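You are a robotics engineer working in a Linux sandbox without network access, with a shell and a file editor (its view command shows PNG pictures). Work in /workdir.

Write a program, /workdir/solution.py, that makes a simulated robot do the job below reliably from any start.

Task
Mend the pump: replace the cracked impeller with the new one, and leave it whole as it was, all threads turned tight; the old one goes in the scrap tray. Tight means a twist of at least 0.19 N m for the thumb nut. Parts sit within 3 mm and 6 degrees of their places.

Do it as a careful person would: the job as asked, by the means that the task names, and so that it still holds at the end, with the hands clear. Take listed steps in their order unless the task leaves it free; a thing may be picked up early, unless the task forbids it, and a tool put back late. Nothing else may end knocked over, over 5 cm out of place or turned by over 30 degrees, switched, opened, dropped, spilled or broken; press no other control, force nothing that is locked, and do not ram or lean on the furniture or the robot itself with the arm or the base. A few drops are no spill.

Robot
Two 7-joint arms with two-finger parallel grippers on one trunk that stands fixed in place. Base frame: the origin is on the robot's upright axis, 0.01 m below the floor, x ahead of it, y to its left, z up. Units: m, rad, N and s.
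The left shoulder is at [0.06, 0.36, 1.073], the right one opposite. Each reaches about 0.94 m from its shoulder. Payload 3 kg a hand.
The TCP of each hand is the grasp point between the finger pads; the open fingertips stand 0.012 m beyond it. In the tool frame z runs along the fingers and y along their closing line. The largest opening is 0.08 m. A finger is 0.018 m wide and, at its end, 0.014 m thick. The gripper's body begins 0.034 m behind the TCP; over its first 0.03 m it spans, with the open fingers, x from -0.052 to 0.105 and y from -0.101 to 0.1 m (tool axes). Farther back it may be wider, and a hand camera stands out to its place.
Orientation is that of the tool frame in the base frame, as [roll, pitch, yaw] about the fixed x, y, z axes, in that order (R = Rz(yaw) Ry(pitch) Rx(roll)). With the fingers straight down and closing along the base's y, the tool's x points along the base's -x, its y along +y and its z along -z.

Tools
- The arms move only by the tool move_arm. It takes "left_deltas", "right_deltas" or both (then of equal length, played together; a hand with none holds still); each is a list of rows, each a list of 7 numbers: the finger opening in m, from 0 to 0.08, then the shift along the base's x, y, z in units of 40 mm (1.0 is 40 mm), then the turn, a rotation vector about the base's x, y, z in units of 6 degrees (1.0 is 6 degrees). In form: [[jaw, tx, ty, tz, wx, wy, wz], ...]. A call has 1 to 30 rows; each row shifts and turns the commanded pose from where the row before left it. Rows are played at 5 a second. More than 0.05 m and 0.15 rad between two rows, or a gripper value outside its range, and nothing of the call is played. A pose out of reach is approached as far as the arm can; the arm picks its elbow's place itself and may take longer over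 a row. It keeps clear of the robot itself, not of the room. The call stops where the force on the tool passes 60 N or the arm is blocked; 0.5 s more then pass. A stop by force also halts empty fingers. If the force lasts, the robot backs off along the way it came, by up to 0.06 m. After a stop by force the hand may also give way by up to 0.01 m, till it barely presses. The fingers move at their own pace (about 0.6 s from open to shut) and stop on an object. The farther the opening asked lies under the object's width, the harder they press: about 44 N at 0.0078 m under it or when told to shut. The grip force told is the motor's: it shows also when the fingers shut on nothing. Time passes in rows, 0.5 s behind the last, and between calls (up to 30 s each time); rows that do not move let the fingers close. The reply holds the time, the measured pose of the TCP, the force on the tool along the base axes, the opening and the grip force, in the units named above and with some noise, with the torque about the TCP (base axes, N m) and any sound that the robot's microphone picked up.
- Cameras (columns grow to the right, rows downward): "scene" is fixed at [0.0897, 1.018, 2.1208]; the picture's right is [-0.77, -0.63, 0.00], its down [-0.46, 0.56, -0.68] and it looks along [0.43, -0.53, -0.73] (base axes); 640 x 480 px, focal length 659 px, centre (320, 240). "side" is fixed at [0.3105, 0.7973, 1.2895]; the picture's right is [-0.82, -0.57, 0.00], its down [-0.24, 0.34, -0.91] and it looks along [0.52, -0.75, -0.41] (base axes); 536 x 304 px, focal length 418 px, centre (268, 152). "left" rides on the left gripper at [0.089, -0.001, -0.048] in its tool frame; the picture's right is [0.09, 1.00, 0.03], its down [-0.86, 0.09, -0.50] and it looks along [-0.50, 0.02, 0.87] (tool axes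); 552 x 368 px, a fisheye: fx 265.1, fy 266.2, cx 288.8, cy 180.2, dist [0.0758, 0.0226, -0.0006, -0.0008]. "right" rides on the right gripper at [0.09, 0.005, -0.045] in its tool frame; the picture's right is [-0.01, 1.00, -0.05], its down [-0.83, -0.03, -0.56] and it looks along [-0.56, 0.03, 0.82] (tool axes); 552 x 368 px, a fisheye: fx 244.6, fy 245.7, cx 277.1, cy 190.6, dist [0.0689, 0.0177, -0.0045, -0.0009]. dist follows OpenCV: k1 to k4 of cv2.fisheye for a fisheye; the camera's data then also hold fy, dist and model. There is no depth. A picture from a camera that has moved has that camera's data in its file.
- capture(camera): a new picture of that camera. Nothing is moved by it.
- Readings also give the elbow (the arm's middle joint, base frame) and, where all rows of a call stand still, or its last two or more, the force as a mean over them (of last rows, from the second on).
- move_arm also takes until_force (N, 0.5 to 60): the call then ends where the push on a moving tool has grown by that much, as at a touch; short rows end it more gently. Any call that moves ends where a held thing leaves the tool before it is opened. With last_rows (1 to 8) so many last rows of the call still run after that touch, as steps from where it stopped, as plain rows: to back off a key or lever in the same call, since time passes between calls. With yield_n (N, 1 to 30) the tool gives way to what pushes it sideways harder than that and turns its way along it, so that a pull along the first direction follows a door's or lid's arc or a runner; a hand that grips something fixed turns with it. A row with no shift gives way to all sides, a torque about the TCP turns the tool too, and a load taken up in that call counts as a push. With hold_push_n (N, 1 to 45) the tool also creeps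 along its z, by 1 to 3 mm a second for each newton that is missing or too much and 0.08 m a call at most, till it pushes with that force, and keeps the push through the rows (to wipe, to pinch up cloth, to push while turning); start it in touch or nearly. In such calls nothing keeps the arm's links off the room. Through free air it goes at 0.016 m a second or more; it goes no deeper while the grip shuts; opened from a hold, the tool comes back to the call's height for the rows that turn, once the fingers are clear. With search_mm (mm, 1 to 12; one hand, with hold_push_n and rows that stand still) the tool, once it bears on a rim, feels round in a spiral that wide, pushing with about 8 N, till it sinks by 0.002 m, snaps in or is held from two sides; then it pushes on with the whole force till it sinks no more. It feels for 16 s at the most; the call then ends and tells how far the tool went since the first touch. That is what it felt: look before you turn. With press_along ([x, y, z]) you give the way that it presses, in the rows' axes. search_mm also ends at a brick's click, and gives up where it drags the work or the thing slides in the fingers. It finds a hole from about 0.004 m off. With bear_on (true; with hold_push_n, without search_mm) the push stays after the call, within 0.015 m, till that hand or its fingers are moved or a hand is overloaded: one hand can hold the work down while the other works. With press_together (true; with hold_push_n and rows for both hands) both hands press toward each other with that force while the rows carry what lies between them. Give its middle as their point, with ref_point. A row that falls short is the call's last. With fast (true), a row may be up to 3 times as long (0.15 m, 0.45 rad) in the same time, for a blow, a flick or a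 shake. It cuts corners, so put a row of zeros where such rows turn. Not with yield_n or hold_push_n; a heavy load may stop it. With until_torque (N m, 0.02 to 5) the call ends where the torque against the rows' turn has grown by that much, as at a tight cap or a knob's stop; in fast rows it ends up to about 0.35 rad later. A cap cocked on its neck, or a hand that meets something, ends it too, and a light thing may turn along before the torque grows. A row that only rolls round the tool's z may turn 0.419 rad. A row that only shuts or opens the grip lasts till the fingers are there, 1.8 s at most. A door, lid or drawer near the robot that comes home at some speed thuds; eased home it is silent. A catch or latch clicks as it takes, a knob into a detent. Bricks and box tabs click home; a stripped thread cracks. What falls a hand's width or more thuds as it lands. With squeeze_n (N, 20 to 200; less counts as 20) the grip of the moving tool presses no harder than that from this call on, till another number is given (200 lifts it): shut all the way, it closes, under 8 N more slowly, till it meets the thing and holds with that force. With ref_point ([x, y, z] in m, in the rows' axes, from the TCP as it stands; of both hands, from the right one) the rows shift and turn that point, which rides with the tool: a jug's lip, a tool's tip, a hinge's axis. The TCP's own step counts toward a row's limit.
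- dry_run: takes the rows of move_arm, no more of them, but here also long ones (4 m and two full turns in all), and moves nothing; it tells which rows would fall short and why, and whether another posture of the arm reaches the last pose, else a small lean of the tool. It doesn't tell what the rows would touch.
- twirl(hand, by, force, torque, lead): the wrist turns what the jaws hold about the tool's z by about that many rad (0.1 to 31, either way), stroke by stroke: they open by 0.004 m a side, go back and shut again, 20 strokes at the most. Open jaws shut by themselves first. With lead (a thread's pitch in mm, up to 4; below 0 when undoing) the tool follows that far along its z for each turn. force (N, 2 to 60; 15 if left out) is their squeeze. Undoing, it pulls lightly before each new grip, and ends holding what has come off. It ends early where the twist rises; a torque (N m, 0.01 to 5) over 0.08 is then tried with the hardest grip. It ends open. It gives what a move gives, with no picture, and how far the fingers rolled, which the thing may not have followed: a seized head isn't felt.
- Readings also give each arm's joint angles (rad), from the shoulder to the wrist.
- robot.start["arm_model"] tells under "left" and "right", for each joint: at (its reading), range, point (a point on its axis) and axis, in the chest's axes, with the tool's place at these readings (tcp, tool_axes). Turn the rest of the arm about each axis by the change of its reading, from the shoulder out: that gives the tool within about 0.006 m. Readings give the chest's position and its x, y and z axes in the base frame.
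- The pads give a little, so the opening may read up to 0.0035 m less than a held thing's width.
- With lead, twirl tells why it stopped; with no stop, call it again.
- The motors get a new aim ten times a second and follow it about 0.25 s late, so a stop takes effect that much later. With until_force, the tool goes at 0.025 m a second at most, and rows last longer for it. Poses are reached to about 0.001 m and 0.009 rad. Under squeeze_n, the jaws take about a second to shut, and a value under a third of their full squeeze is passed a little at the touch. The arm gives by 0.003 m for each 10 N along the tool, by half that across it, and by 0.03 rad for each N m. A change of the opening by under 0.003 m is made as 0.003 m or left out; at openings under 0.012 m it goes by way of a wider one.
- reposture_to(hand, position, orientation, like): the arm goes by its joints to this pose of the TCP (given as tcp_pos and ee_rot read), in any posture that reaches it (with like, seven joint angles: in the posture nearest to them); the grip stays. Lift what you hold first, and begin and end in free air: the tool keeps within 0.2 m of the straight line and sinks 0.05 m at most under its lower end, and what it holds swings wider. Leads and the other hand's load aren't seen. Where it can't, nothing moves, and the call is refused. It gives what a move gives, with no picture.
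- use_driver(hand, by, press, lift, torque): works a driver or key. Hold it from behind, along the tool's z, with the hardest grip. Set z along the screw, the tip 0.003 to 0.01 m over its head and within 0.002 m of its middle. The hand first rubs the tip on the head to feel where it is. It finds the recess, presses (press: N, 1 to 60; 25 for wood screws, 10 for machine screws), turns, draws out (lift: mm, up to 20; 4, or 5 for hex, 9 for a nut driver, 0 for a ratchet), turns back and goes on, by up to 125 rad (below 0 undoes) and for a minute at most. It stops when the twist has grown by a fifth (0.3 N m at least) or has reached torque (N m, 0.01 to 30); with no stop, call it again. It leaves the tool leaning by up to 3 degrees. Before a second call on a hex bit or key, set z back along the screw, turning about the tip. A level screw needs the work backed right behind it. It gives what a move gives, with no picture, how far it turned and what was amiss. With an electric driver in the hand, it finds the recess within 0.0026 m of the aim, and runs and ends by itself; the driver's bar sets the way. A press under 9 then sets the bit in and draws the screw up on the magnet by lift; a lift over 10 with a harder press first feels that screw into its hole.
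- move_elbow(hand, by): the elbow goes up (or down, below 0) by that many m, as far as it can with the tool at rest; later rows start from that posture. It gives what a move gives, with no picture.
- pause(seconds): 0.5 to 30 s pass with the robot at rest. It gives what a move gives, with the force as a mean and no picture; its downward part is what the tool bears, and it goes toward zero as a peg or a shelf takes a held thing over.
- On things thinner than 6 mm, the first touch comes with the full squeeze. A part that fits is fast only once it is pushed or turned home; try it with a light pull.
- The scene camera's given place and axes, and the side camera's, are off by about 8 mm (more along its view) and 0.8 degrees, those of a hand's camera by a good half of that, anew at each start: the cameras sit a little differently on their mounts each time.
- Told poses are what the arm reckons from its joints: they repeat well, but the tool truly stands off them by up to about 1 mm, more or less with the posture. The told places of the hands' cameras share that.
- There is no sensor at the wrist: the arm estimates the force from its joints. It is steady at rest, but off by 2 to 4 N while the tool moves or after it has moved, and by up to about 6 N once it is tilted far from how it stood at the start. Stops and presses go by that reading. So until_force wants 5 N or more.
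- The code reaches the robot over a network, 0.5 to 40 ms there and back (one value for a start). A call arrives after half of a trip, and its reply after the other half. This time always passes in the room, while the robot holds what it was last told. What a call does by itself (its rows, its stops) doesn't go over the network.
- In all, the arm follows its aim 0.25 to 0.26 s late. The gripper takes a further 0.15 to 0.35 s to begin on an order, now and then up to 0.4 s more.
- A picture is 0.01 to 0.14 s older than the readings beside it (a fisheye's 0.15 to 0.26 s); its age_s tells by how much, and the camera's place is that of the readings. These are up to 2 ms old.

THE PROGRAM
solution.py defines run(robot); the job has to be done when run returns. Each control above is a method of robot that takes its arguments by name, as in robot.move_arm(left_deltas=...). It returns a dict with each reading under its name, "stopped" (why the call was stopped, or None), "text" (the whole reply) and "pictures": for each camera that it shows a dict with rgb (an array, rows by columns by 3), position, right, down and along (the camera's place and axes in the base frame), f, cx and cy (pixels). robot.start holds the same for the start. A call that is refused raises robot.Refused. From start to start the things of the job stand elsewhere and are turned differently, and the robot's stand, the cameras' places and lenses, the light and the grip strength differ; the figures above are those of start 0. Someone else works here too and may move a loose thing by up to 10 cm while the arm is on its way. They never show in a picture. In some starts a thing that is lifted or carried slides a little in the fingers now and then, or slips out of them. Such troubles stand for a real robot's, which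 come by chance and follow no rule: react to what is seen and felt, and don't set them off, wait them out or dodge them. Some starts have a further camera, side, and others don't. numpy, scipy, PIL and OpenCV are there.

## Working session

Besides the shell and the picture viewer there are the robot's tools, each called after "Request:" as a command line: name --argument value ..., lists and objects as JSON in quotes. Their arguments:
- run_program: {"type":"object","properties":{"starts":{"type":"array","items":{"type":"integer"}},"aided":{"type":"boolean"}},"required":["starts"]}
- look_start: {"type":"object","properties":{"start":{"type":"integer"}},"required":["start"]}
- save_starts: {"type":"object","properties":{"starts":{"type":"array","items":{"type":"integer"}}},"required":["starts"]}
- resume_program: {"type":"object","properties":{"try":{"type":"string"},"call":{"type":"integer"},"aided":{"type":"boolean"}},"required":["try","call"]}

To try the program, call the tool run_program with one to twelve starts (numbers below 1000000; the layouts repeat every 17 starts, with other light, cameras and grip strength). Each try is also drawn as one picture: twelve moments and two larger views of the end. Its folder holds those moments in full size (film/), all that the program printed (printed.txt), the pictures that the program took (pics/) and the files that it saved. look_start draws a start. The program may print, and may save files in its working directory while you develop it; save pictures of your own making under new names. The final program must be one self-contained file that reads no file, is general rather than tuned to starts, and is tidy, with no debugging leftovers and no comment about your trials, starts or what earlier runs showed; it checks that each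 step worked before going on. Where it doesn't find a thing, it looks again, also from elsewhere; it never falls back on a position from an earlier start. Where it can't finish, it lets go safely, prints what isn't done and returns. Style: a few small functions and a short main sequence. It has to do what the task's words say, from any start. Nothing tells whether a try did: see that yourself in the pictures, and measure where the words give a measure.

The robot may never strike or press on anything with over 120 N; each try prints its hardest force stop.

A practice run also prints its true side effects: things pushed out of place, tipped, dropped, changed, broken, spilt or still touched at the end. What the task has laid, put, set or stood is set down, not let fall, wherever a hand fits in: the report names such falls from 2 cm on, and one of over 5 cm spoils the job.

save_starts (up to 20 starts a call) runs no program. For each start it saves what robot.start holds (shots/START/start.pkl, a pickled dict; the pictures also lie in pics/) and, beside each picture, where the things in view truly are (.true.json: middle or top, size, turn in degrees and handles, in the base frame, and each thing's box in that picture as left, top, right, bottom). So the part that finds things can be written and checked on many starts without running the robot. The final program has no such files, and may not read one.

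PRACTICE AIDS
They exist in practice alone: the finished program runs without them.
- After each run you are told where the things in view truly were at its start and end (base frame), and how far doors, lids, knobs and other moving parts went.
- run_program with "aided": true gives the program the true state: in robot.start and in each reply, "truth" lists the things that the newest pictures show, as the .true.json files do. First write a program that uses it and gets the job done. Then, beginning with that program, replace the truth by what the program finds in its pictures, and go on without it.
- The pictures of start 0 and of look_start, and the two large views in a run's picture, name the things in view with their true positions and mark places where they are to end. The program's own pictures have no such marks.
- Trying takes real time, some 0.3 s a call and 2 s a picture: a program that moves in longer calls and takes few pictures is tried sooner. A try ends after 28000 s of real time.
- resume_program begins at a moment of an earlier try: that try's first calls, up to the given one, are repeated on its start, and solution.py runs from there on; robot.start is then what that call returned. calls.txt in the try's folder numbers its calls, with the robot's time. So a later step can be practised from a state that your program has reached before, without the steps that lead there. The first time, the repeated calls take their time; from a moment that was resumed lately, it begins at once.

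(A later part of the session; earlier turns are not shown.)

```bash
cd /workdir && cat dev/p3_arm.py dev/p4_bench.py
```

```text
# ---------------------------------------------------------------- one arm

FINGERS_DOWN = np.diag([-1.0, 1.0, -1.0])
FINGERTIP, WIDE_OPEN, HARDEST, TOUCH = 0.012, 0.08, 200, 6
WRIST_BACK, WRIST_ASIDE, ARM_LENGTH = 0.207, 0.088, 0.719


class Arm:
    """The aim is the pose last commanded; the hold is the pose of the load relative to the hand."""

    def __init__(self, robot, side):
        self.robot, self.side, self.reply = robot, side, robot.start
        model = robot.start["arm_model"][side]
        self.shoulder = np.add(robot.start["chest position"], model["point"][0])
        self.mid_roll = np.mean(model["range"][6]) * np.sign(model["axis"][6][2])
        self.aim, self.jaw, self.mount = self.pose, WIDE_OPEN, np.zeros(6)
        self.load, self.hold = None, None

    def read(self, name):
        return np.array(self.reply[f"{self.side}_{name}"])

    @property
    def pose(self):
        axes = Rotation.from_euler("xyz", self.read("ee_rot")).as_matrix() @ FINGERS_DOWN
        return self.unwound(pose_from(self.read("tcp_pos"), axes))

    def station(self, ahead, inward, yaw=0.0):
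        """A pose high above the table, told from the shoulder."""
        side = -np.sign(self.shoulder[1])
        return pose_at(self.shoulder + [ahead, inward * side, 0.09], yaw * side)

    def bearing(self, point):
        return np.arctan2(point[1] - self.shoulder[1], point[0] - self.shoulder[0])

    def roll(self, pose):
        """How far the last joint is from the middle of its range."""
        return wrap(pose[5] - self.bearing(pose) - self.mid_roll)

    def unwound(self, pose):
        return pose_at(pose, self.bearing(pose) + self.mid_roll + self.roll(pose), pose[3:5])

    def slack(self, pose):
        """Reach that is left at this pose."""
        back = axes_of(pose)[:, 2]
        wrist = pose[:3] + WRIST_BACK * back - self.shoulder
        return ARM_LENGTH - np.hypot(np.linalg.norm(wrist - back * (wrist @ back)) - WRIST_ASIDE, wrist @ back)

    def reaches(self, pose):
        outward = -axes_of(pose)[:, 2] @ heading(self.bearing(pose))
        return (self.slack(pose) > 0.006 and abs(self.roll(pose)) < 2.6
                and outward < min(1.4 * apart(pose, self.shoulder), 0.77))

    def within_reach(self, pose):
        for _ in range(3):
            pose = pose + pose_at(heading(self.bearing(pose)) * min(self.slack(pose) - 0.005, 0))
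        return pose

    def row_to(self, jaw, pose):
        shift = np.round(pose[:3], 4) - np.round(self.aim[:3], 4)
        turn = Rotation.from_matrix(axes_of(pose) @ axes_of(self.aim).T).as_rotvec()
        self.jaw, self.aim = jaw, pose
        return [float(number) for number in (jaw, *shift / 0.04, *turn / np.radians(6))]

    def play(self, stops, **options):
        """Run through (jaw, pose) stops, a row each. Tells whether it ended short of the last."""
        for first in range(0, len(stops), 30):
            rows = [self.row_to(*stop) for stop in stops[first:first + 30]]
            try:
                self.reply = self.robot.move_arm(**{f"{self.side}_deltas": rows}, **options)
            except self.robot.Refused as refusal:
                self.aim = self.pose
                raise Trouble(f"a move was refused ({refusal})") from refusal
            short = self.reply["stopped"] or "out of reach" in self.reply["text"] or "search_mm" in options
            if short:
                self.aim = self.pose
            if self.load and not self.holds(self.load):
                part, self.load = self.load, None
                part.pose = compose(self.pose, self.hold)
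                raise Trouble(f"the {part.name} slipped out of the fingers")
            if short:
                return True
        return False

    def move(self, *goals, step=0.035, **options):
        poses = [self.aim]
        for goal in map(self.unwound, (*goals, goals[-1])):
            way = goal - poses[-1]
            rows = max(np.linalg.norm(way[:3]) / step, np.linalg.norm(way[3:]) / 0.13, 1)
            poses.extend(np.linspace(poses[-1], goal, int(np.ceil(rows)) + 1)[1:])
        return self.play([(self.jaw, pose) for pose in poses[1:]], **options)

    def follow(self, path):
        if self.move(*map(self.within_reach, path)) and self.reply["stopped"]:
            raise Trouble(f"the {self.side} arm was stopped on its way")

    def travel(self, goal, ceiling):
        """Up to the ceiling, across, and down to the goal, with a short halt in each corner."""
        up, across = (raised(pose, max(ceiling - pose[2], 0)) for pose in (self.aim, goal))
        self.follow([up, up, across, across, goal])

    def settle(self, goal, tolerance):
        """Move to the goal and take out what the joints fall short by."""
        if self.move(goal, step=0.01, until_force=3 * TOUCH) and self.reply["stopped"]:
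            raise Trouble(f"something is in the way of the {self.side} hand")
        for _ in range(4):
            miss = self.unwound(goal) - self.pose
            if np.linalg.norm(miss * [1, 1, 0.3, 0.02, 0.02, 0.02]) < tolerance:
                break
            if np.linalg.norm(miss * [1, 1, 1, 0.1, 0.1, 0.1]) > 0.008:
                raise Trouble(f"the {self.side} arm doesn't reach its goal")
            self.move(self.aim + 0.7 * miss)

    def lower(self, goal, beyond=0.0, back=UP):
        """Go down to a touch and tell how far short of the goal it came. An early touch is tried twice."""
        for _ in range(2):
            way = back * ((self.aim - goal)[:3] @ back + beyond)
            self.move(self.aim - pose_at(way), step=0.002, until_force=TOUCH)
            short = (self.pose - goal)[:3] @ back
            if short < 0.002:
                break
        return short

    def grip(self, jaw):
        self.play([(min(jaw, WIDE_OPEN), self.aim)], squeeze_n=HARDEST)

    def holds(self, part):
        return abs(self.read("width") - part.grip_width + 0.001) < 0.004 and self.read("grip_force") > 5

    def look(self):
        picture = self.robot.capture(camera=self.side)["pictures"][self.side]
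        return View(picture, self.pose, float(self.read("width")), self.mount)


# ---------------------------------------------------------------- the workplace

class Part:
    """A thing on the bench, with the width and height of its handle, its seat on the housing and its last views."""

    def __init__(self, name, shape, handle=(0.0, 0.0), seat=0 * UP, mounted=False):
        self.name, self.shape, self.handle, self.seat = name, shape, np.array(handle), np.array(seat)
        self.pose, self.views, self.grasps_tried, self.mounted, self.tight = None, [], [], mounted, False
        self.round = len(shape[0].plan) > 4

    def resize(self, scale):
        self.shape = [solid.changed(scale) for solid in self.shape]
        self.handle, self.seat = self.handle * scale[1:], self.seat * scale

    @property
    def radius(self):
        return np.linalg.norm(self.shape[0].plan[0])

    @property
    def tumbled(self):
        """Then it is taken by its rim rather than by its handle."""
        return tilt_of(self.pose) > (1.2 if self.round else 1.8)

    @property
    def by_faces(self):
        """A tumbled cover is too wide for the jaws, and is pinched at a long edge."""
        return self.tumbled and not self.round

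    @property
    def grip_width(self):
        return self.shape[0].high if self.by_faces else 2 * self.radius if self.tumbled else self.handle[0]

    @property
    def grip_height(self):
        return self.shape[0].middle[2] if self.tumbled else self.handle[1]

    def grips(self):
        """Poses of the hand relative to the part."""
        if not self.by_faces:
            return [pose_at(self.grip_height * UP, yaw) for yaw in YAWS]
        return [pose_at([0, side * self.shape[0].plan[2, 1], self.grip_height], yaw, [-side * np.pi / 2, 0])
                for side, yaw in product((-1, 1), (0, np.pi))]

    def foot(self, pose):
        """The height of its lowest point at this pose."""
        return placed(corners_of(self.shape), pose)[:, 2].min()


class Bench:
    """What is known of the workplace. The first arm is the one that works on the pump."""

    def __init__(self, robot):
        self.arms = [Arm(robot, "left"), Arm(robot, "right")]
        self.board, self.board_half, self.pump_home, self.scale = None, None, None, np.ones(3)
        self.pump, self.tray = Part("pump", HOUSING), Part("scrap tray", [block(0.1, 0.1, 0, TRAY_HEIGHT)])
        self.cover = Part("cover", COVER, (0.0384, 0.026), mounted=True)
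        self.nuts = [Part(name, NUT, (0.0255, 0.013), [x, 0, PLATE_HEIGHT], mounted=True)
                     for name, x in (("left nut", -STUD_OFFSET), ("right nut", STUD_OFFSET))]
        hub = (0.0176, 0.0335)
        self.old = Part("cracked impeller", impeller_shape("brown"), hub, -CHAMBER_DEPTH * UP, mounted=True)
        self.new = Part("new impeller", impeller_shape("pale"), hub, -CHAMBER_DEPTH * UP)
        self.pump_parts = [self.cover, *self.nuts, self.old, self.new]
        self.side_steps = cycle([1.0, 1.4, 0.7, 1.2, -0.6])

    @property
    def ceiling(self):
        """The height at which a hand passes over everything on the board."""
        return self.arms[0].station(0, 0)[2] if self.board is None else self.board[2] + 0.15 * self.scale[2]

    def resize(self, scale):
        self.scale = self.scale * scale
        for part in (self.pump, *self.pump_parts):
            part.resize(scale)

    def call(self, arm):
        """Make room for this arm by parking the other."""
        for other in self.arms:
            if other is not arm and apart(other.aim, other.station(0.36, -0.12)) > 0.02:
                other.travel(other.station(0.36, -0.12), self.ceiling)
        return arm

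    def seat_of(self, part):
        return compose(self.pump.pose, pose_at(part.seat))

    def shape_of(self, part):
        """What shows of a thing from above."""
        if part is not self.pump or not self.cover.mounted:
            return part.shape
        nuts = [solid.changed(shift=nut.seat) for nut in self.nuts if nut.mounted for solid in nut.shape[::2]]
        return self.cover.shape + nuts

    def loose(self, but):
        return [part for part in (*self.pump_parts, self.tray)
                if not part.mounted and part.pose is not None and part is not but]

    def off_board(self, points):
        """How far the points lie outside the board's edge; below 0 within it."""
        return np.max(abs(local(points, self.board)[..., :2]) - self.board_half, axis=-1)

    def from_pump(self, part):
        return unit((part.pose - self.pump.pose)[:3] * [1, 1, 0])

    def in_tray(self, part, pose):
        middle = local(placed(part.shape[0].middle, pose), self.tray.pose)
        within_walls = np.all(abs(middle[:2]) < self.tray.shape[0].plan[2] - part.radius / 3)
        return within_walls and part.foot(pose) < self.tray.pose[2] + 0.015

    def floor(self, points, inset=0.0):
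        return self.board[2] - BOARD_THICKNESS * (self.off_board(points) > -inset)


# ---------------------------------------------------------------- finding things

LOOKOUTS = [(0.54, 0.12, 0.0), (0.5, 0.42, 0.2), (0.68, 0.1, 0.9), (0.4, 0.2, 0.0), (0.55, 0.42, -0.9)]
HALF_TURN = np.radians(np.arange(-180, 0, 7.5))
ANYHOW = [0.01, 0.01, 0.012, 0.25, 0.25, 0.25]
NEARLY = [0.005, 0.005, 0.003, 0.06, 0.06, 0.1]
LEVEL = [0.005, 0.005, 0, 0, 0, 0.05]


def overviews(bench, arms):
    for lookout, arm in product(LOOKOUTS, arms):
        bench.call(arm).travel(arm.station(*lookout), bench.ceiling)
        yield arm.look()


def hover(bench, arm, point, yaw):
    """Look down at a point; from higher up where it lies beyond the arm's reach."""
    pose = arm.within_reach(pose_at([*point[:2], bench.ceiling + 0.01], yaw))
    arm.jaw = WIDE_OPEN
    bench.call(arm).travel(raised(pose, min(1.5 * apart(pose, point), 0.2)), bench.ceiling)
    return arm.look()


def outline_board(bench, views, levels):
    """The blue board lies at the level where the views agree best on its outline."""
    grid = grid_round([0.75, 0], 0.45, 0.8, 0.005)

    def patches(level):
        images = [view.from_above(grid, level) for view in views]
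        masks = [largest_patch(has_colour(image, "blue")) for image in images]
        either, in_view = np.any(masks, axis=0), np.min(images, axis=(0, 3)) > 0.03
        return np.all(masks, axis=0).sum() / (np.sum(either & in_view) + 100), level, either

    agreement, level, mask = max(map(patches, levels), key=lambda result: result[0])
    if agreement > 0.25:
        bench.board, bench.board_half = rectangle(grid[mask], level)


def sight_tray(bench, view, grid):
    """The tray stands where it is red from the board up to the rim."""
    reds = [has_colour(view.from_above(grid, bench.board[2] + height), "red") for height in (TRAY_FLOOR, TRAY_HEIGHT)]
    points = grid[largest_patch(np.all(reds, axis=0) & (bench.off_board(grid) < 0.16))]
    if len(points) * CELL ** 2 < 0.004:
        return likeliest([])
    pose, half = rectangle(points, bench.floor(points.mean(axis=0)))
    bench.tray.shape = [block(*2 * half, 0, TRAY_HEIGHT - TRAY_FLOOR)]
    return Sighting(pose, (ConvexHull(points[:, :2]).volume / np.prod(2 * half)) ** 5, len(points))


def sight_pump(bench, views, grid, levels, yaws=HALF_TURN):
    shape = bench.shape_of(bench.pump)
    poses = [pose for view, level in product(views, levels)
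             for _, pose in candidates(shape, view, grid, level, yaws, 2)]
    return likeliest(fit(shape, pose, views, [0.01, 0.01, 0.012 * (np.ptp(levels) > 0.01), 0, 0, 0.1], (5, 3, 2))
                     for pose in poses if bench.off_board(pose[:3]) < 0.03)


def sight_part(bench, part, views, grid, hints=()):
    """Search the table for a part, however it lies, and the top of the pump if one of the hinted poses is near it."""
    layers = [(grid, bench.board[2] - BOARD_THICKNESS / 3)]
    if any(apart(hint, bench.pump.pose) < 0.11 for hint in hints):
        layers.append((grid_round(bench.pump.pose, 0.08, 0.08), bench.pump.pose[2]))
    yaws, spans = [0] if part.round else HALF_TURN, np.geomspace(620 * part.radius, 4, 4)
    twins = [bench.seat_of(nut) if nut.mounted else nut.pose
             for nut in bench.nuts if nut is not part and part in bench.nuts]

    def plausible(pose):
        return (local(pose[:3], bench.board)[0] < bench.board_half[0] + 0.03
                and all(np.linalg.norm((pose - twin)[:3]) > 0.018 for twin in twins))

    def sunk(pose):
        corners = placed(corners_of(part.shape), pose)
        return len(views) > 1 and np.max(bench.floor(corners, 0.01) - corners[:, 2]) > 0.0035

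    def possible(sightings):
        return [seen for seen in sightings if plausible(seen.pose) and not sunk(seen.pose)]

    places = [place for view, layer in product(views, layers)
              for place in candidates(part.shape, view, *layer, yaws, 6) if plausible(place[1])]
    found = possible(fit(part.shape, hint, views, NEARLY) for hint in (bench.seat_of(part), *hints))
    for _, upright in sorted(places, key=lambda place: -place[0])[:6]:
        rough = [fit(part.shape, pose, views, ANYHOW, spans) for pose in postures(part.shape, upright, views[0].eye())]
        rough.sort(key=lambda seen: (sunk(seen.pose), -seen.evidence))
        found += possible(fit(part.shape, seen.pose, views, ANYHOW, (4, 3, 2, 2)) for seen in rough[:6])
        if likeliest(found).likeness > CERTAIN:
            break
    return likeliest(found)


def sight(bench, part, views, grid, hints=()):
    if part is bench.tray:
        return sight_tray(bench, views[0], grid)
    if part is bench.pump:
        return sight_pump(bench, views, grid, part.pose[2] + np.array([0, -0.003, 0.003]))
    return sight_part(bench, part, views, grid, hints)


def guesses(bench, arms, part):
    """For each arm, where the thing may be: where it last was, at its seat, or where its like shows from high above."""
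    for arm in arms:
        if not arm.mount.any():
            calibrate(bench, arm, [0.001, 0.001, 0, 0, 0, 0.01, 0, 0, 0])
        if part.pose is not None:
            yield arm, part.pose
        if part in bench.pump_parts:
            yield arm, bench.seat_of(part)
        table = grid_round(bench.board[:3] - [0.1, 0, 0], *(bench.board_half + [0.18, 0.2]))
        for view in overviews(bench, [arm]):
            seen = sight(bench, part, [view], table)
            if seen.likeness > MAYBE:
                yield arm, seen.pose


def look_over(bench, arm, part, guess):
    """Look for a thing near a guess, facing the pump if that is close by. If it has stirred, look from two sides."""
    yaw, to_pump = arm.bearing(guess), bench.pump.pose - guess
    if 0.05 < apart(guess, bench.pump.pose) < 0.12:
        yaw += np.clip(wrap(np.arctan2(to_pump[1], to_pump[0]) - yaw), -1, 1)
    part.views = [hover(bench, arm, guess, yaw)]
    if part in bench.pump_parts:
        seen = fit(part.shape, guess, part.views, NEARLY)
        if guess is part.pose and seen.likeness > CERTAIN and np.linalg.norm((seen.pose - guess)[:3]) < 0.003:
            return seen
        part.views.append(hover(bench, arm, guess, yaw + np.sign(arm.mid_roll) * next(bench.side_steps)))
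    return sight(bench, part, part.views, grid_round(guess, 0.14, 0.14), [guess])


def locate(bench, arms, part):
    for arm, guess in guesses(bench, arms, part):
        for _ in range(2):
            seen = look_over(bench, arm, part, guess)
            if seen.likeness < MAYBE:
                break
            scrapped = part is bench.old and bench.in_tray(part, seen.pose)
            if (scrapped or seen.likeness > LIKELY + doubt(part.shape, seen.pose)) and apart(seen.pose, guess) < 0.03:
                level = tilt_of(seen.pose) * part.radius < 0.0015
                part.pose = pose_at(seen.pose, seen.pose[5]) if level else seen.pose
                return
            guess = seen.pose
    raise Trouble(f"the {part.name} can't be found")


def confirm_pump(bench, view):
    """Note exactly where the pump stands."""
    seen = fit(bench.shape_of(bench.pump), bench.pump.pose, [view], LEVEL)
    if seen.likeness < LIKELY:
        raise Trouble("the pump isn't where it was")
    bench.pump.pose = seen.pose


def working_yaw(bench, part):
    """The hand's yaw at the pump: for a nut the fingers close across the line of the studs, else along it."""
    if part not in bench.nuts:
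        return bench.pump.pose[5] + np.pi / 2
    return min(bench.pump.pose, turned(bench.pump.pose, np.pi), key=lambda pose: abs(bench.arms[0].roll(pose)))[5]


def inspect(bench, part):
    """Look where a part is now, and whether that is its seat."""
    arm = bench.arms[0]
    if not bench.pump.views and all(apart(other.pose, bench.pump.pose) > 0.05 for other in bench.loose(None)):
        locate(bench, [arm], bench.pump)
    if part.mounted:
        view = hover(bench, arm, bench.seat_of(part), working_yaw(bench, part))
        confirm_pump(bench, view)
        part.pose, likeness, _ = fit(part.shape, bench.seat_of(part), [view], [0.001, 0.001, 0.0003], (4, 3, 2))
        if likeness > LIKELY and apart(part.pose, bench.seat_of(part)) < 0.002:
            return
    locate(bench, bench.arms, part)
    off = local(part.pose[:3], bench.seat_of(part))
    part.mounted = np.hypot(*off[:2]) < 0.003 and abs(off[2]) < 0.009 and tilt_of(part.pose) < 0.1
    part.tight = part.tight and part.mounted and off[2] < 0.003


# ---------------------------------------------------------------- measuring the pump

def survey(bench):
    """Find the board and the pump from high above, and give the pump to the nearer arm."""
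    views = []
    for view in overviews(bench, bench.arms[::-1]):
        views = [*views[-1:], view]
        if len(views) == 2:
            outline_board(bench, views, np.arange(0.55, 0.95, 0.005))
        if bench.board is not None:
            levels = bench.board[2] + FLANGE_HEIGHT + np.array([-0.025, 0, 0.025])
            grid = grid_round(bench.board, *(bench.board_half + 0.05))
            seen = likeliest(sight_pump(bench, [each], grid, levels) for each in views)
            if seen.likeness > SURE:
                bench.pump.pose, bench.pump.views = pose_at([*seen.pose[:2], levels[1]], seen.pose[5]), views
                bench.arms.sort(key=lambda arm: apart(arm.shoulder, seen.pose))
                return
    raise Trouble("the pump can't be found")


def matches_round_pump(bench, arm):
    """The pump's edges in pictures from several sides."""
    pump, matches = bench.pump, []
    swing = np.sign(arm.mid_roll) * (1.0 if arm is bench.arms[0] else 0.4)
    for turn, aside, height in ((0.2, 0, 0.16), (-0.8, 0.03, 0.1), (0.3, -0.04, 0.1), (1.3, 0, 0.09), (2.1, 0, 0.14)):
        yaw = arm.bearing(pump.pose) + turn * swing
        goal = pose_at(pump.pose[:3] + aside * heading(yaw + np.pi / 2) + height * UP, yaw)
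        bench.call(arm).travel(goal, bench.ceiling)
        view = arm.look()
        seen = sight_pump(bench, [view], grid_round(pump.pose, 0.12, 0.12), pump.pose[2] + np.linspace(-0.04, 0.04, 9),
                          pump.pose[5] + np.array([-0.06, 0, 0.06]))
        if seen.likeness > SURE:
            matches.append(Match(view, bench.shape_of(pump), seen.pose, 3))
    if len(matches) < 3:
        raise Trouble("the pump can't be seen well enough")
    return matches


def calibrate(bench, arm, freedom):
    """Work out how the camera sits on the hand, and the pump's pose and size as far as they are free."""
    pump, matches = bench.pump, matches_round_pump(bench, arm)
    for tolerances in ((30, 15, 8, 4, 2, 1), (1, 0.5), (0.5, 0.5)):
        change = np.zeros(15)
        for tolerance in tolerances:
            change = best_change(matches, pump.pose, [*freedom, *[0.005] * 3, *[0.008] * 3], change, tolerance)
        pump.pose = nudged(pump.pose, change)
        bench.resize(1 + np.array([change[6:8].mean(), change[6:8].mean(), change[8]]))
        arm.mount += change[9:]
        matches = [Match(match.view, bench.shape_of(pump), pump.pose, 2.5) for match in matches]
    if min(match.likeness() for match in matches) < SURE:
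        arm.mount[:] = 0
        raise Trouble("the pictures of the pump don't agree")


def feel_height(bench, arm):
    """Touch the top of the cover's tube, which tells how high the camera sits on the hand."""
    pump = bench.pump
    top = pose_at(pump.pose[:3] + (bench.cover.shape[1].high + FINGERTIP) * UP, arm.bearing(pump.pose))
    arm.jaw = 0.02
    arm.travel(raised(top, 0.025), bench.ceiling)
    error = arm.lower(top, 0.018)
    if not -0.016 < error < 0.018:
        raise Trouble("the pump isn't felt where it was seen")
    arm.mount[2] += error
    pump.pose = raised(pump.pose, error)
    arm.move(raised(top, 0.025))


def take_stock(bench, pump):
    """Find and measure the pump, then note where the board and the loose things are."""
    bench.resize(1 / bench.scale)
    survey(bench)
    arm = bench.arms[0]
    calibrate(bench, arm, [0.05, 0.05, 0.05, 0, 0, 0.3, 0.1, 0.1, 0.1])
    feel_height(bench, arm)
    bench.board[2] = pump.pose[2] - FLANGE_HEIGHT * bench.scale[2]
    arm.jaw = WIDE_OPEN
    arm.travel(pose_at(bench.board[:3] + [-0.06, 0, 0.3]), bench.ceiling)
    view = arm.look()
    outline_board(bench, [view], [bench.board[2]])
    for part in (bench.new, bench.tray):
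        part.pose = sight(bench, part, [view], grid_round(bench.board, *(bench.board_half + 0.1))).pose
        locate(bench, bench.arms, part)
    bench.pump_home = pump.pose
    return True
```

```bash
cd /workdir && sed -n 1,5p runs/027_start1006/calls.txt | cut -c1-250; awk '{print}' runs/027_start1006/calls.txt | cut -c1-200 | sed -n 225,340p
```

```text
1 3.1 s move_arm
2 5.3 s move_arm
3 5.3 s capture
4 8.7 s move_arm
5 12.0 s move_arm
225 520.4 s move_arm
226 521.3 s move_arm
227 522.2 s move_arm
228 523.9 s move_arm
229 525.6 s move_arm
230 527.7 s move_arm
231 528.8 s move_arm
232 529.7 s move_arm
233 540.2 s move_arm
234 541.1 s move_arm
235 552.0 s move_arm
236 552.9 s move_arm
237 563.7 s move_arm
238 564.6 s move_arm
239 575.7 s move_arm
240 576.6 s move_arm
241 587.2 s move_arm
242 588.1 s move_arm
243 590.2 s move_arm
244 590.9 s move_arm
245 591.7 s move_arm
246 592.4 s move_arm
247 593.1 s move_arm
248 593.8 s move_arm
249 594.6 s move_arm
250 595.4 s move_arm
251 596.2 s move_arm
252 596.9 s move_arm
253 597.6 s move_arm
254 598.3 s move_arm
255 599.1 s move_arm
256 599.8 s move_arm
257 600.7 s move_arm
258 603.2 s move_arm
259 604.0 s move_arm
260 604.7 s move_arm
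261 605.4 s move_arm
262 606.1 s move_arm
263 606.9 s move_arm
264 607.6 s move_arm
265 608.3 s move_arm
266 609.0 s move_arm
267 609.8 s move_arm
268 610.5 s move_arm
269 611.2 s move_arm
270 611.9 s move_arm
271 612.7 s move_arm
272 613.6 s move_arm
273 616.5 s move_arm
274 617.2 s move_arm
275 618.0 s move_arm
276 618.7 s move_arm
277 619.4 s move_arm
278 620.1 s move_arm
279 620.9 s move_arm
280 621.6 s move_arm
281 622.3 s move_arm
282 623.0 s move_arm
283 623.8 s move_arm
284 624.5 s move_arm
285 625.2 s move_arm
286 625.9 s move_arm
287 626.9 s move_arm
288 629.6 s move_arm
289 630.3 s move_arm
290 631.0 s move_arm
291 631.8 s move_arm
292 632.5 s move_arm
293 633.2 s move_arm
294 633.9 s move_arm
295 634.7 s move_arm
296 635.4 s move_arm
297 636.1 s move_arm
298 636.8 s move_arm
299 637.6 s move_arm
300 638.3 s move_arm
301 639.0 s move_arm
302 639.9 s move_arm
303 643.1 s move_arm
304 643.8 s move_arm
305 644.5 s move_arm
306 645.2 s move_arm
307 646.0 s move_arm
308 646.7 s move_arm
309 647.4 s move_arm
310 648.1 s move_arm
311 648.9 s move_arm
312 649.6 s move_arm
313 650.3 s move_arm
314 651.0 s move_arm
315 651.8 s move_arm
316 652.5 s move_arm
317 653.4 s move_arm
318 657.2 s move_arm
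319 657.9 s move_arm
320 658.6 s move_arm
321 659.4 s move_arm
322 660.1 s move_arm
323 660.8 s move_arm
324 661.5 s move_arm
325 662.2 s move_arm
326 663.0 s move_arm
327 663.7 s move_arm
328 664.4 s move_arm
329 665.1 s move_arm
330 666.0 s move_arm
331 666.7 s move_arm
332 667.6 s move_arm
333 670.5 s move_arm
334 671.3 s move_arm
335 672.0 s move_arm
336 672.7 s move_arm
337 673.5 s move_arm
338 674.2 s move_arm
339 674.9 s move_arm
340 675.6 s move_arm
```

```bash
cd /workdir && cat dev/p1_motion.py dev/p2_vision.py; cat dev/tail.py
```

```text
"""Replace a pump's cracked impeller: nuts off, cover off, swap, cover on, nuts tight.

A pose is [x, y, z, tilt about x, tilt about y, yaw]: first the yaw, then the tilt.
A hand with no tilt points straight down; at yaw 0 its camera is on the robot's side.
"""
from collections import namedtuple
from itertools import cycle, product

import cv2
import numpy as np
from scipy.spatial import ConvexHull
from scipy.spatial.transform import Rotation

UP = np.array([0.0, 0.0, 1.0])


class Trouble(Exception):
    """A step cannot be completed."""


# ---------------------------------------------------------------- poses

def pose_at(point, yaw=0.0, tilt=(0.0, 0.0)):
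    return np.array([*point[:3], *tilt[:2], yaw], float)


def raised(pose, height):
    return pose + [0, 0, height, 0, 0, 0]


def turned(pose, angle):
    return pose + [0, 0, 0, 0, 0, angle]


def heading(yaw):
    return np.array([np.cos(yaw), np.sin(yaw), 0.0])


def unit(vectors):
    return vectors / (np.linalg.norm(vectors, axis=-1, keepdims=True) + 1e-12)


def wrap(angle, period=2 * np.pi):
    return (angle + period / 2) % period - period / 2


def rotation(vector):
    return cv2.Rodrigues(np.float64(vector))[0]


def axes_of(pose):
    return rotation([pose[3], pose[4], 0]) @ rotation([0, 0, pose[5]])


def pose_from(point, axes):
    swing = np.array([-axes[1, 2], axes[0, 2], 0])
    sine = np.linalg.norm(swing)
    tilt = (swing / sine if sine > 1e-9 else heading(0)) * np.arctan2(sine, axes[2, 2])
    rest = rotation(-tilt) @ axes
    return pose_at(point, np.arctan2(rest[1, 0], rest[0, 0]), tilt)


def compose(outer, inner):
    axes = axes_of(outer)
    return pose_from(outer[:3] + axes @ inner[:3], axes @ axes_of(inner))


def inverse(pose):
    axes = axes_of(pose).T
    return pose_from(-axes @ pose[:3], axes)


def leaned(pose, angle):
    """Turned about its own y axis: for a hand that is the closing line, and the camera comes on top."""
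    return compose(pose, pose_at(0 * UP, 0, [0, angle]))


def placed(points, pose):
    return points @ axes_of(pose).T + pose[:3]


def local(points, pose):
    return (points - pose[:3]) @ axes_of(pose)


def tilt_of(pose):
    return np.hypot(pose[3], pose[4])


def apart(a, b):
    """Level distance between two points or poses."""
    return np.hypot(a[0] - b[0], a[1] - b[1])


# ---------------------------------------------------------------- shapes

class Solid:
    """A convex, upright piece of a thing. A flat one stands for the rim of a face or of a hole."""

    def __init__(self, plan, low, high, colour):
        self.plan, self.low, self.high, self.colour = np.array(plan), low, high, colour
        self.corners = np.array([[x, y, z] for z in {low, high} for x, y in plan])
        self.middle = self.corners.mean(axis=0)
        self.planes = np.unique(ConvexHull(self.corners).equations.round(7), axis=0) if high > low else None

    def changed(self, scale=(1, 1, 1), shift=(0, 0, 0)):
        low, high = np.array([self.low, self.high]) * scale[2] + shift[2]
        return Solid(self.plan * scale[:2] + shift[:2], low, high, self.colour)

    def hides(self, points, eye):
        start = points @ self.planes[:, :3].T + self.planes[:, 3] + 1e-4
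        slope = (eye - points) @ self.planes[:, :3].T + 1e-12
        return np.where(slope < 0, -start / slope, 0).max(axis=1) < np.where(slope > 0, -start / slope, 1).min(axis=1)

    def outline(self, eye):
        """Points of the outline as seen from the eye, and the outline's direction at each."""
        sight = unit(self.middle - eye)
        rays = (self.corners - eye) @ rotation(np.pi * unit(sight + UP + [1e-6, 0, 0]))
        ring = self.corners[cv2.convexHull(np.float32(rays[:, :2] / rays[:, 2:]), returnPoints=False)[:, 0]]
        sides = np.roll(ring, -1, axis=0) - ring
        ends = np.cumsum(np.linalg.norm(sides, axis=1))
        way = np.linspace(0, ends[-1], int(160 * np.sqrt(ends[-1])) + 2)[1:-1]
        side = np.searchsorted(ends, way)
        along = unit(sides[side])
        return ring[side] + sides[side] - along * (ends[side] - way)[:, None], along


def drum(radius, low, high, colour=None, x=0.0):
    return Solid([radius * heading(a)[:2] + [x, 0] for a in np.radians(np.arange(0, 360, 10))], low, high, colour)


def rim(radius, height, x=0.0):
    return drum(radius, height, height, x=x)


def block(length, width, low, high, colour=None, x=0.0, y=0.0):
    return Solid(np.array([[-1, -1], [1, -1], [1, 1], [-1, 1]]) * [length / 2, width / 2] + [x, y], low, high, colour)


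def corners_of(shape):
    return np.vstack([solid.corners for solid in shape])


# Proportions of the things; their real size is measured. The housing's origin is the middle of its flange.
STUD_OFFSET, STUD_HEIGHT, PLATE_HEIGHT, FLANGE_HEIGHT, CHAMBER_DEPTH = 0.0521, 0.0187, 0.0059, 0.079, 0.020
BOARD_THICKNESS, TRAY_FLOOR, TRAY_HEIGHT = 0.01, 0.004, 0.026
STUDS = [drum(0.0029, 0, 0.018, x=x) for x in (-STUD_OFFSET, STUD_OFFSET)]
HOUSING = [block(0.1337, 0.0824, -0.0047, 0, "dark"), rim(0.0333, 0), *STUDS]
UNDER_FLANGE = [block(0.158, 0.12, -FLANGE_HEIGHT, -0.073), block(0.096, 0.064, -0.073, -0.005),
                block(0.05, 0.04, -0.026, -0.005, y=0.052)]
COVER = [block(0.1337, 0.0824, 0.0007, PLATE_HEIGHT, "pale"), drum(0.0192, PLATE_HEIGHT, 0.038), rim(0.013, 0.038),
         rim(0.013, 0.0007)]
NUT = [drum(0.0128, 0.0057, 0.016, "brass"), drum(0.0072, 0, 0.0057, "brass"), rim(0.003, 0.016), rim(0.003, 0)]


def impeller_shape(colour):
    return [drum(0.0276, 0, 0.0035, colour), drum(0.0088, 0.0166, 0.0355, colour), rim(0.0088, 0.0355), rim(0.003, 0)]


# ---------------------------------------------------------------- pictures

# Hue (middle and spread in degrees), then the ranges of saturation and of brightness beside the table's.
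COLOURS = {
    "blue": (220, 32, 0.25, 1.0, 0.08, 9.0),
    "red": (355, 22, 0.45, 1.0, 0.15, 9.0),
    "brass": (47, 22, 0.25, 1.0, 0.12, 9.0),
    "brown": (27, 17, 0.25, 1.0, 0.04, 1.2),
    "pale": (0, 180, 0.0, 0.27, 0.45, 9.0),
    "dark": (0, 180, 0.0, 0.42, 0.01, 0.7),
}


def has_colour(rgb, name):
    hue, spread, dullest, richest, darkest, brightest = COLOURS[name]
    h, s, v = cv2.split(cv2.cvtColor(np.maximum(rgb, 1e-3), cv2.COLOR_RGB2HSV))
    glare = (v > 1.15) & (name == "brass")
    in_hue = abs(wrap(h - hue, 360)) <= spread
    return glare | in_hue & (s >= dullest) & (s <= richest) & (v > darkest) & (v < brightest)


class View:
    """A picture of a hand's fisheye camera. The mount corrects the camera's told place and axes."""

    def __init__(self, picture, hand, opening, mount):
        self.picture, self.hand, self.mount = picture, axes_of(hand), mount
        self.blinds = [(block(0.022, 0.02, -0.013, 0.03, y=side * (opening / 2 + 0.0095)), hand) for side in (-1, 1)]
        rgb = cv2.GaussianBlur(np.float32(picture["rgb"]), (0, 0), 0.7)
        light, dull = rgb.max(axis=2), rgb.min(axis=2)
        whiteness = 2 * dull - light
        self.rgb = rgb / np.maximum(np.median(rgb[whiteness >= np.percentile(whiteness, 75)], axis=0), 1)

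    def eye(self, change=np.zeros(6)):
        return self.picture["position"] + self.hand @ (self.mount + change)[:3]

    def project(self, points, change=np.zeros(6)):
        lens = self.picture
        turn = rotation(self.hand @ (self.mount + change)[3:])
        rays = (points - self.eye(change)) @ (turn @ np.transpose([lens["right"], lens["down"], lens["along"]]))
        aside = np.hypot(rays[..., :1], rays[..., 1:2]) + 1e-12
        angle = np.minimum(np.arctan2(aside, rays[..., 2:]), 1.5)
        bent = angle * np.polyval([*lens["dist"][::-1], 1], angle ** 2)
        return rays[..., :2] * bent / aside * [lens["f"], lens["fy"]] + [lens["cx"], lens["cy"]]

    def sample(self, pixels):
        return cv2.remap(self.rgb, np.float32(pixels), None, cv2.INTER_CUBIC)

    def from_above(self, grid, height):
        return self.sample(self.project(grid + height * UP))

    def shows(self, points, blinds):
        pixels = self.project(points)
        inside = np.all((pixels > 6) & (pixels < np.subtract(self.rgb.shape[1::-1], 7)), axis=1)
        hidden = [solid.hides(local(points, pose), local(self.eye(), pose))
                  for solid, pose in self.blinds + blinds if solid.planes is not None]
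        return inside & ~np.any(hidden, axis=0)


class Match:
    """The visible outline of a shape in a view, and for each of its points the likeliest edge within span pixels."""

    def __init__(self, view, shape, pose, span):
        outlines = [solid.outline(local(view.eye(), pose)) for solid in shape]
        points, along = (np.vstack(column) for column in zip(*outlines))
        pixels = view.project(placed(points, pose))
        along = unit(view.project(placed(points + 1e-4 * along, pose)) - pixels)
        inward = along[:, ::-1] * [-1, 1]
        steps = np.arange(-span - 0.75, span + 0.8, 0.25)
        across = pixels[:, None] + inward[:, None] * steps[:, None]
        before, middle, after = (view.sample(across + along[:, None] * k) for k in (-1.5, 0, 1.5))
        profile = (before + middle + after) / 3
        slope = np.linalg.norm(profile[:, 4:] - profile[:, :-4], axis=2)
        slant = np.linalg.norm(after - before, axis=2)[:, 3:-3] / 3
        peaks = (slope[:, 1:-1] > np.maximum(slope[:, 2:], slope[:, :-2])) * np.maximum(slope[:, 1:-1] - 2.5 * slant, 0)
        peaks /= profile.mean(axis=(1, 2))[:, None] + 0.3
        best = np.argmax(peaks * np.exp(-(steps[3:-3] / span) ** 2), axis=1)
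        self.view, self.points, self.pixels, self.inward = view, points, pixels, inward
        self.colours = np.repeat([solid.colour for solid in shape], [len(outline[0]) for outline in outlines])
        self.visible = view.shows(placed(points, pose), [(solid, pose) for solid in shape])
        self.count = max(self.visible.sum(), len(points) / 4)
        self.offset = steps[3:-3][best]
        self.weight = self.visible * np.clip((peaks[np.arange(len(points)), best] - 0.008) / 0.025, 0, 1)

    def likeness(self):
        """From 0 to 1: how much of the outline has the right colour within, and an edge or that colour's end on it."""
        bands = self.view.sample(np.array([self.pixels + depth * self.inward for depth in (3, 1.5, -2)]))
        coloured = [has_colour(bands, name) & (self.colours == name) for name in COLOURS]
        within, near, outside = np.any(coloured, axis=0) & self.visible
        on_edge = np.maximum(self.weight * np.exp(-(self.offset / 1.2) ** 4), 0.6 * (near & ~outside))
        return on_edge.sum() / self.count * within.sum() / (np.sum(self.visible & self.colours.astype(bool)) + 1)


def nudged(pose, change):
    return pose_from(pose[:3] + change[:3], rotation(change[3:6]) @ axes_of(pose))


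def best_change(matches, pose, freedom, change, tolerance):
    """One step toward the change of pose (6), size (3) and camera mount (6) that lays outlines on their edges."""
    def misses(change):
        moved = nudged(pose, change)
        return np.concatenate([np.sum((m.view.project(placed(m.points * (1 + change[6:9]), moved), change[9:])
                                       - m.pixels) * m.inward, axis=1) - m.offset for m in matches])

    ways = np.eye(15)[np.flatnonzero(freedom)] * np.pad(freedom, (0, 15 - len(freedom)))
    miss = misses(change)
    slopes = np.array([misses(change + 1e-3 * way) - miss for way in ways]) / 1e-3
    weighted = slopes * np.concatenate([m.weight for m in matches]) / (tolerance ** 2 + miss ** 2) / 9
    pull = weighted @ miss + ways @ change / np.sum(ways ** 2, axis=1)
    return change - np.linalg.solve(weighted @ slopes.T + np.eye(len(ways)), pull) @ ways


Sighting = namedtuple("Sighting", "pose likeness evidence")
CERTAIN, SURE, LIKELY, MAYBE = 0.68, 0.5, 0.4, 0.3


def doubt(shape, pose):
    """Much is pale, and among the many tilted poses one may suit by chance; it needs that much more likeness."""
    return 0.1 * (shape[0].colour == "pale" and tilt_of(pose) > 0.25)


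def fit(shape, pose, views, freedom, spans=(8, 5, 3, 2, 2)):
    """The pose near this one that suits the views best. Freedom tells how far each of its numbers may be off."""
    change = np.zeros(15)
    for span in spans:
        matches = [Match(view, shape, nudged(pose, change), span) for view in views]
        for tolerance in (span / 2, span / 4):
            change = best_change(matches, pose, freedom, change, tolerance)
    pose = nudged(pose, change)
    matches = [Match(view, shape, pose, 3) for view in views]
    likeness, count = np.average([m.likeness() for m in matches], weights=[m.count for m in matches], returned=True)
    return Sighting(pose, likeness, (likeness - doubt(shape, pose) - MAYBE) * count)


def likeliest(sightings):
    return max(sightings, key=lambda seen: seen.evidence, default=Sighting(None, 0, -np.inf))


# ---------------------------------------------------------------- searching a picture

CELL = 0.002


def grid_round(point, half_x, half_y, cell=CELL):
    x, y = np.meshgrid(np.arange(-half_x, half_x + cell / 2, cell), np.arange(-half_y, half_y + cell / 2, cell))
    return np.dstack([x + point[0], y + point[1], 0 * x])


def edge_field(image):
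    """Two maps that tell the direction of edges, whichever side is the brighter."""
    gx, gy = (np.atleast_3d(cv2.Sobel(image, cv2.CV_32F, *order)) for order in ((1, 0), (0, 1)))
    total = np.sum(gx * gx + gy * gy, axis=2) + 0.005
    return np.sum(gx * gx - gy * gy, axis=2) / total, np.sum(2 * gx * gy, axis=2) / total


def top_face_scores(solid, image, yaws):
    """For each yaw, a map of how much the image looks like the solid's top face there."""
    field = edge_field(image)
    colour = np.float32(has_colour(image, solid.colour)) if solid.colour else np.ones_like(field[0])
    half = int(np.linalg.norm(solid.plan, axis=1).max() / CELL) + 4
    if solid.colour in ("brass", "brown"):  # wide stretches of these are wood
        colour = cv2.morphologyEx(colour, cv2.MORPH_TOPHAT, np.ones((2 * half, 2 * half)))
    for yaw in yaws:
        corners = solid.plan @ axes_of(pose_at(UP, yaw))[:2, :2].T / CELL + half
        face = cv2.fillConvexPoly(np.zeros((2 * half + 1,) * 2, np.float32), np.int32(corners * 16), 1, shift=4)
        face = cv2.GaussianBlur(face, (0, 0), 0.7)
        border = edge_field(face / 5)
        edges = sum(cv2.filter2D(a, -1, b) for a, b in zip(field, border)) / np.sum(np.square(border))
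        yield np.maximum(edges + 0.1, 0) * cv2.filter2D(colour, -1, face / face.sum())


def candidates(shape, view, grid, level, yaws, count):
    """(score, pose) of the places on this level where the view looks most like the upright shape."""
    scores = 1
    for solid in shape:
        if np.ptp(solid.plan, axis=0).min() > 0.02 and solid.high >= shape[0].high:
            scores = scores * np.array(list(top_face_scores(solid, view.from_above(grid, level + solid.high), yaws)))
    for _ in range(count):
        yaw, row, column = np.unravel_index(scores.argmax(), scores.shape)
        if scores.max() > 1e-4:
            yield scores.max(), pose_at(grid[row, column] + level * UP, yaws[yaw])
        scores[:, np.linalg.norm(grid - grid[row, column], axis=2) < 0.02] = 0


def postures(shape, upright, eye):
    """Ways in which the shape may lie tumbled and yet show where the upright one does."""
    sight = placed(shape[0].middle, upright) - eye
    for tilt, way in [(0, 0), (180, 0), *product((25, 55, 90, 125, 150), range(0, 360, 45))]:
        pose = pose_at(0 * UP, upright[5], np.radians(tilt) * heading(upright[5] + np.radians(way)))
        middle = placed(shape[0].middle, pose)
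        height = upright[2] + middle[2] - placed(corners_of(shape), pose)[:, 2].min()
        yield pose + pose_at(eye + sight * (height - eye[2]) / sight[2] - middle)


def largest_patch(mask):
    _, labels = cv2.connectedComponents(np.uint8(mask))
    return mask & (labels == np.bincount(labels[mask], minlength=1).argmax())


def rectangle(points, level):
    """Pose and half sides of the least rectangle round the points, with x along its short side."""
    middle, sides, angle = cv2.minAreaRect(np.float32(points[:, :2]))
    return pose_at([*middle, level], np.radians(wrap(angle + 90 * (sides[0] > sides[1]), 180))), np.sort(sides) / 2


# ================================================================ DEV ONLY
import pickle as _pk, time as _tm, traceback as _tb
np.set_printoptions(precision=4, suppress=True, linewidth=200)
_S = dict(depth=0, n=0, calls=0, t=0, truth=None, log=None, bench=None)
def _log(*a):
    if _S['log'] is None: _S['log'] = open('log.txt', 'w', buffering=1)
    print('%4d %6.1f ' % (_S['calls'], _S['t']) + ' ' * _S['depth'], *a, file=_S['log'])
def _f(x):
    if isinstance(x, Part): return x.name
    if isinstance(x, Arm): return x.side
    if isinstance(x, View): return 'v%d' % x.n
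    if isinstance(x, np.ndarray) and x.shape == (6,): return '[%.1f %.1f %.1f | %.1f %.1f %.1f]' % (*x[:3] * 1e3, *np.degrees(x[3:]))
    if isinstance(x, np.ndarray) and x.shape == (3,): return '[%.1f %.1f %.1f]' % tuple(x * 1e3)
    if isinstance(x, (float, np.floating)): return '%.4g' % x
    if isinstance(x, (tuple, list)): return '(' + ' '.join(_f(y) for y in x[:4]) + ')' if x and not isinstance(x[0], Solid) else ''
    if isinstance(x, (Bench, np.ndarray)) or callable(x): return ''
    return str(x)
def _trace(owner, name, leaf=False, nargs=9):
    g = globals() if owner is None else None
    if g is not None and name not in g: return
    f = g[name] if g is not None else getattr(owner, name)
    def w(*a, **k):
        for x in a:
            if isinstance(x, Bench): _S['bench'] = x
        head = name + ' ' + ' '.join(filter(None, map(_f, a[:nargs])))
        if not leaf: _log(head)
        _S['depth'] += 1
        try: r = f(*a, **k)
        except Trouble as e:
            if not getattr(e, 'told', 0): _log('!! TROUBLE', e); e.told = 1
            raise
        finally: _S['depth'] -= 1
        if leaf: _log(head, '->', _f(r))
        return r
    w.__name__ = name
    if g is not None: g[name] = w
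    else: setattr(owner, name, w)
for _n in 'take_stock survey calibrate feel_height locate pick_up set_down take_off put_aside scrap insert mount shift_pump free_hands unscrew screw_tight close_on check_hold inspect move_clear draw_near put_back carry topple'.split(): _trace(None, _n)
for _n in 'best_grasp best_landing comes_free'.split(): _trace(None, _n, True, 3)
_trace(Arm, 'lower', True, 1)
_fit = fit
def fit(shape, pose, views, *a, **k):
    r = _fit(shape, pose, views, *a, **k)
    if not _S.get('quiet') and (r[1] > .25 or len(a) > 1 or a[0][0] != .003): _log('fit', _f(views), _f(r[0]), 'd', _f(r[0][:3] - pose[:3]), 'L %.2f' % r[1])
    return r
def _hush(name):
    f = globals()[name]
    def w(*a, **k):
        _S['quiet'] = 1; t = _tm.process_time(); r = f(*a, **k); _S['quiet'] = 0
        _log(name, *map(_f, a[1:3]), _f(r), 'cpu %.0f' % (_tm.process_time() - t)); return r
    globals()[name] = w
for _n in 'sight_tray sight_pump sight_part'.split(): _hush(_n)
_look = Arm.look
def _look2(self):
    v = _look(self); _S['n'] += 1; v.n = _S['n']; b = _S['bench']
    state = b and dict(scale=b.scale, board=b.board, half=b.board_half, parts=[(p.name, p.pose, p.mounted) for p in (b.pump, b.tray, *b.pump_parts)], load=self.load and self.load.name, hold=self.hold, tray=b.tray.shape[0].plan[2], first=b.arms[0].side)
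    pic = dict(v.picture); pic['rgb'] = None; pic['png'] = cv2.imencode('.png', v.picture['rgb'])[1]
    _pk.dump(dict(pic=pic, truth=_S["truth"], pose=self.pose, side=self.side, width=float(self.read('width')), mount=self.mount, state=state, joints=self.read('joint angles'), elbow=self.read('elbow')), open('v%03d.pkl' % v.n, 'wb'))
    return v
Arm.look = _look2
class _Robot:
    def __init__(self, r): self.r, self.start, self.Refused, self.seen = r, r.start, r.Refused, {}
    def capture(self, **k):
        _S['calls'] += 1; r = self.r.capture(**k); _S['truth'] = r.get('truth')
        for t in r.get('truth') or []:
            c = np.array(t.get('centre', t.get('top'))); old = self.seen.setdefault((t['name'], 'top' in t), [])
            if not any(np.linalg.norm(c - o) < 0.0016 and abs(t.get('tilt', 0) - q) < 2 for o, q in old[-3:]) and not any(w in t['name'] for w in ('leaflet','board','shirt','basin')):
                old.append((c, t.get('tilt', 0))); _log('  TRUE', t['name'], c * 1e3, 'foot', t.get('foot_top_z', [0])[0], 'yaw', t.get('yaw'), 'tilt', t.get('tilt'))
        return r
    def move_arm(self, **k):
        _S['calls'] += 1; r = self.r.move_arm(**k); _S['t'] = r['t']; s = 'left' if 'left_deltas' in k else 'right'
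        extra = [l for l in r['text'].split('\n') if l and not l.startswith(('left_', 'right_', 't:', 'chest', 'left joints', 'right joints'))]
        _log('  .', s[0], len(k[s + '_deltas']), *['%s=%s' % (a[:7], b) for a, b in k.items() if 'deltas' not in a], _f(np.array(r[s + '_tcp_pos'])), 'F', np.array(r[s + '_force']), 'Tz', r[s + '_wrist_torque'][2], 'w %.1f' % (r[s + '_width'] * 1e3), r[s + '_grip_force'], ' / '.join(extra)[:260])
        return r
_run = run
_print = print
def print(*a, **k):
    if not str(a[0]).startswith('Trouble'): _print(*a, **k)
def run(robot):
    try: _run(_Robot(robot))
    except Exception as e: _log(_tb.format_exc()); print('CRASH', repr(e))
    _log('END cpu %.0f' % _tm.process_time())
```

```bash
cd /workdir && awk '{d=$2-p; p=$2; if (NR>=230 && NR<=600 && (d>1.5 || $4!="move_arm")) print $0, d}' runs/027_start1006/calls.txt | head -70
```

```text
230 527.7 s move_arm 2.1
233 540.2 s move_arm 10.5
235 552.0 s move_arm 10.9
237 563.7 s move_arm 10.8
239 575.7 s move_arm 11.1
241 587.2 s move_arm 10.6
243 590.2 s move_arm 2.1
258 603.2 s move_arm 2.5
273 616.5 s move_arm 2.9
288 629.6 s move_arm 2.7
303 643.1 s move_arm 3.2
318 657.2 s move_arm 3.8
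333 670.5 s move_arm 2.9
348 683.9 s move_arm 2.9
363 697.0 s move_arm 2.5
378 710.1 s move_arm 2.7
393 722.7 s move_arm 1.7
394 724.4 s move_arm 1.7
395 730.8 s move_arm 6.4
396 730.8 s capture 0
397 734.9 s move_arm 4.1
398 734.9 s capture 0
399 742.9 s move_arm 8
400 742.9 s capture 0
401 751.2 s move_arm 8.3
402 751.2 s capture 0
403 759.1 s move_arm 7.9
404 759.1 s capture 0
405 766.9 s move_arm 7.8
406 766.9 s capture 0
407 773.1 s move_arm 6.2
408 774.9 s move_arm 1.8
409 778.4 s move_arm 3.5
410 778.4 s capture 0
411 782.5 s move_arm 4.1
412 782.5 s capture 0
413 790.4 s move_arm 7.9
414 790.4 s capture 0
415 798.7 s move_arm 8.3
416 798.7 s capture 0
417 806.5 s move_arm 7.8
418 806.5 s capture 0
419 814.1 s move_arm 7.6
420 814.1 s capture 0
421 820.5 s move_arm 6.4
422 822.2 s move_arm 1.7
423 825.8 s move_arm 3.6
424 825.8 s capture 0
425 830.0 s move_arm 4.2
426 830.0 s capture 0
427 838.1 s move_arm 8.1
428 838.1 s capture 0
429 846.6 s move_arm 8.5
430 846.6 s capture 0
431 854.6 s move_arm 8
432 854.6 s capture 0
433 862.5 s move_arm 7.9
434 862.5 s capture 0
435 868.9 s move_arm 6.4
436 870.6 s move_arm 1.7
437 874.1 s move_arm 3.5
438 874.2 s capture 0.1
439 878.3 s move_arm 4.1
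440 878.3 s capture 0
441 886.3 s move_arm 8
442 886.4 s capture 0.1
443 894.8 s move_arm 8.4
444 894.9 s capture 0.1
445 902.8 s move_arm 7.9
446 902.9 s capture 0.1
```

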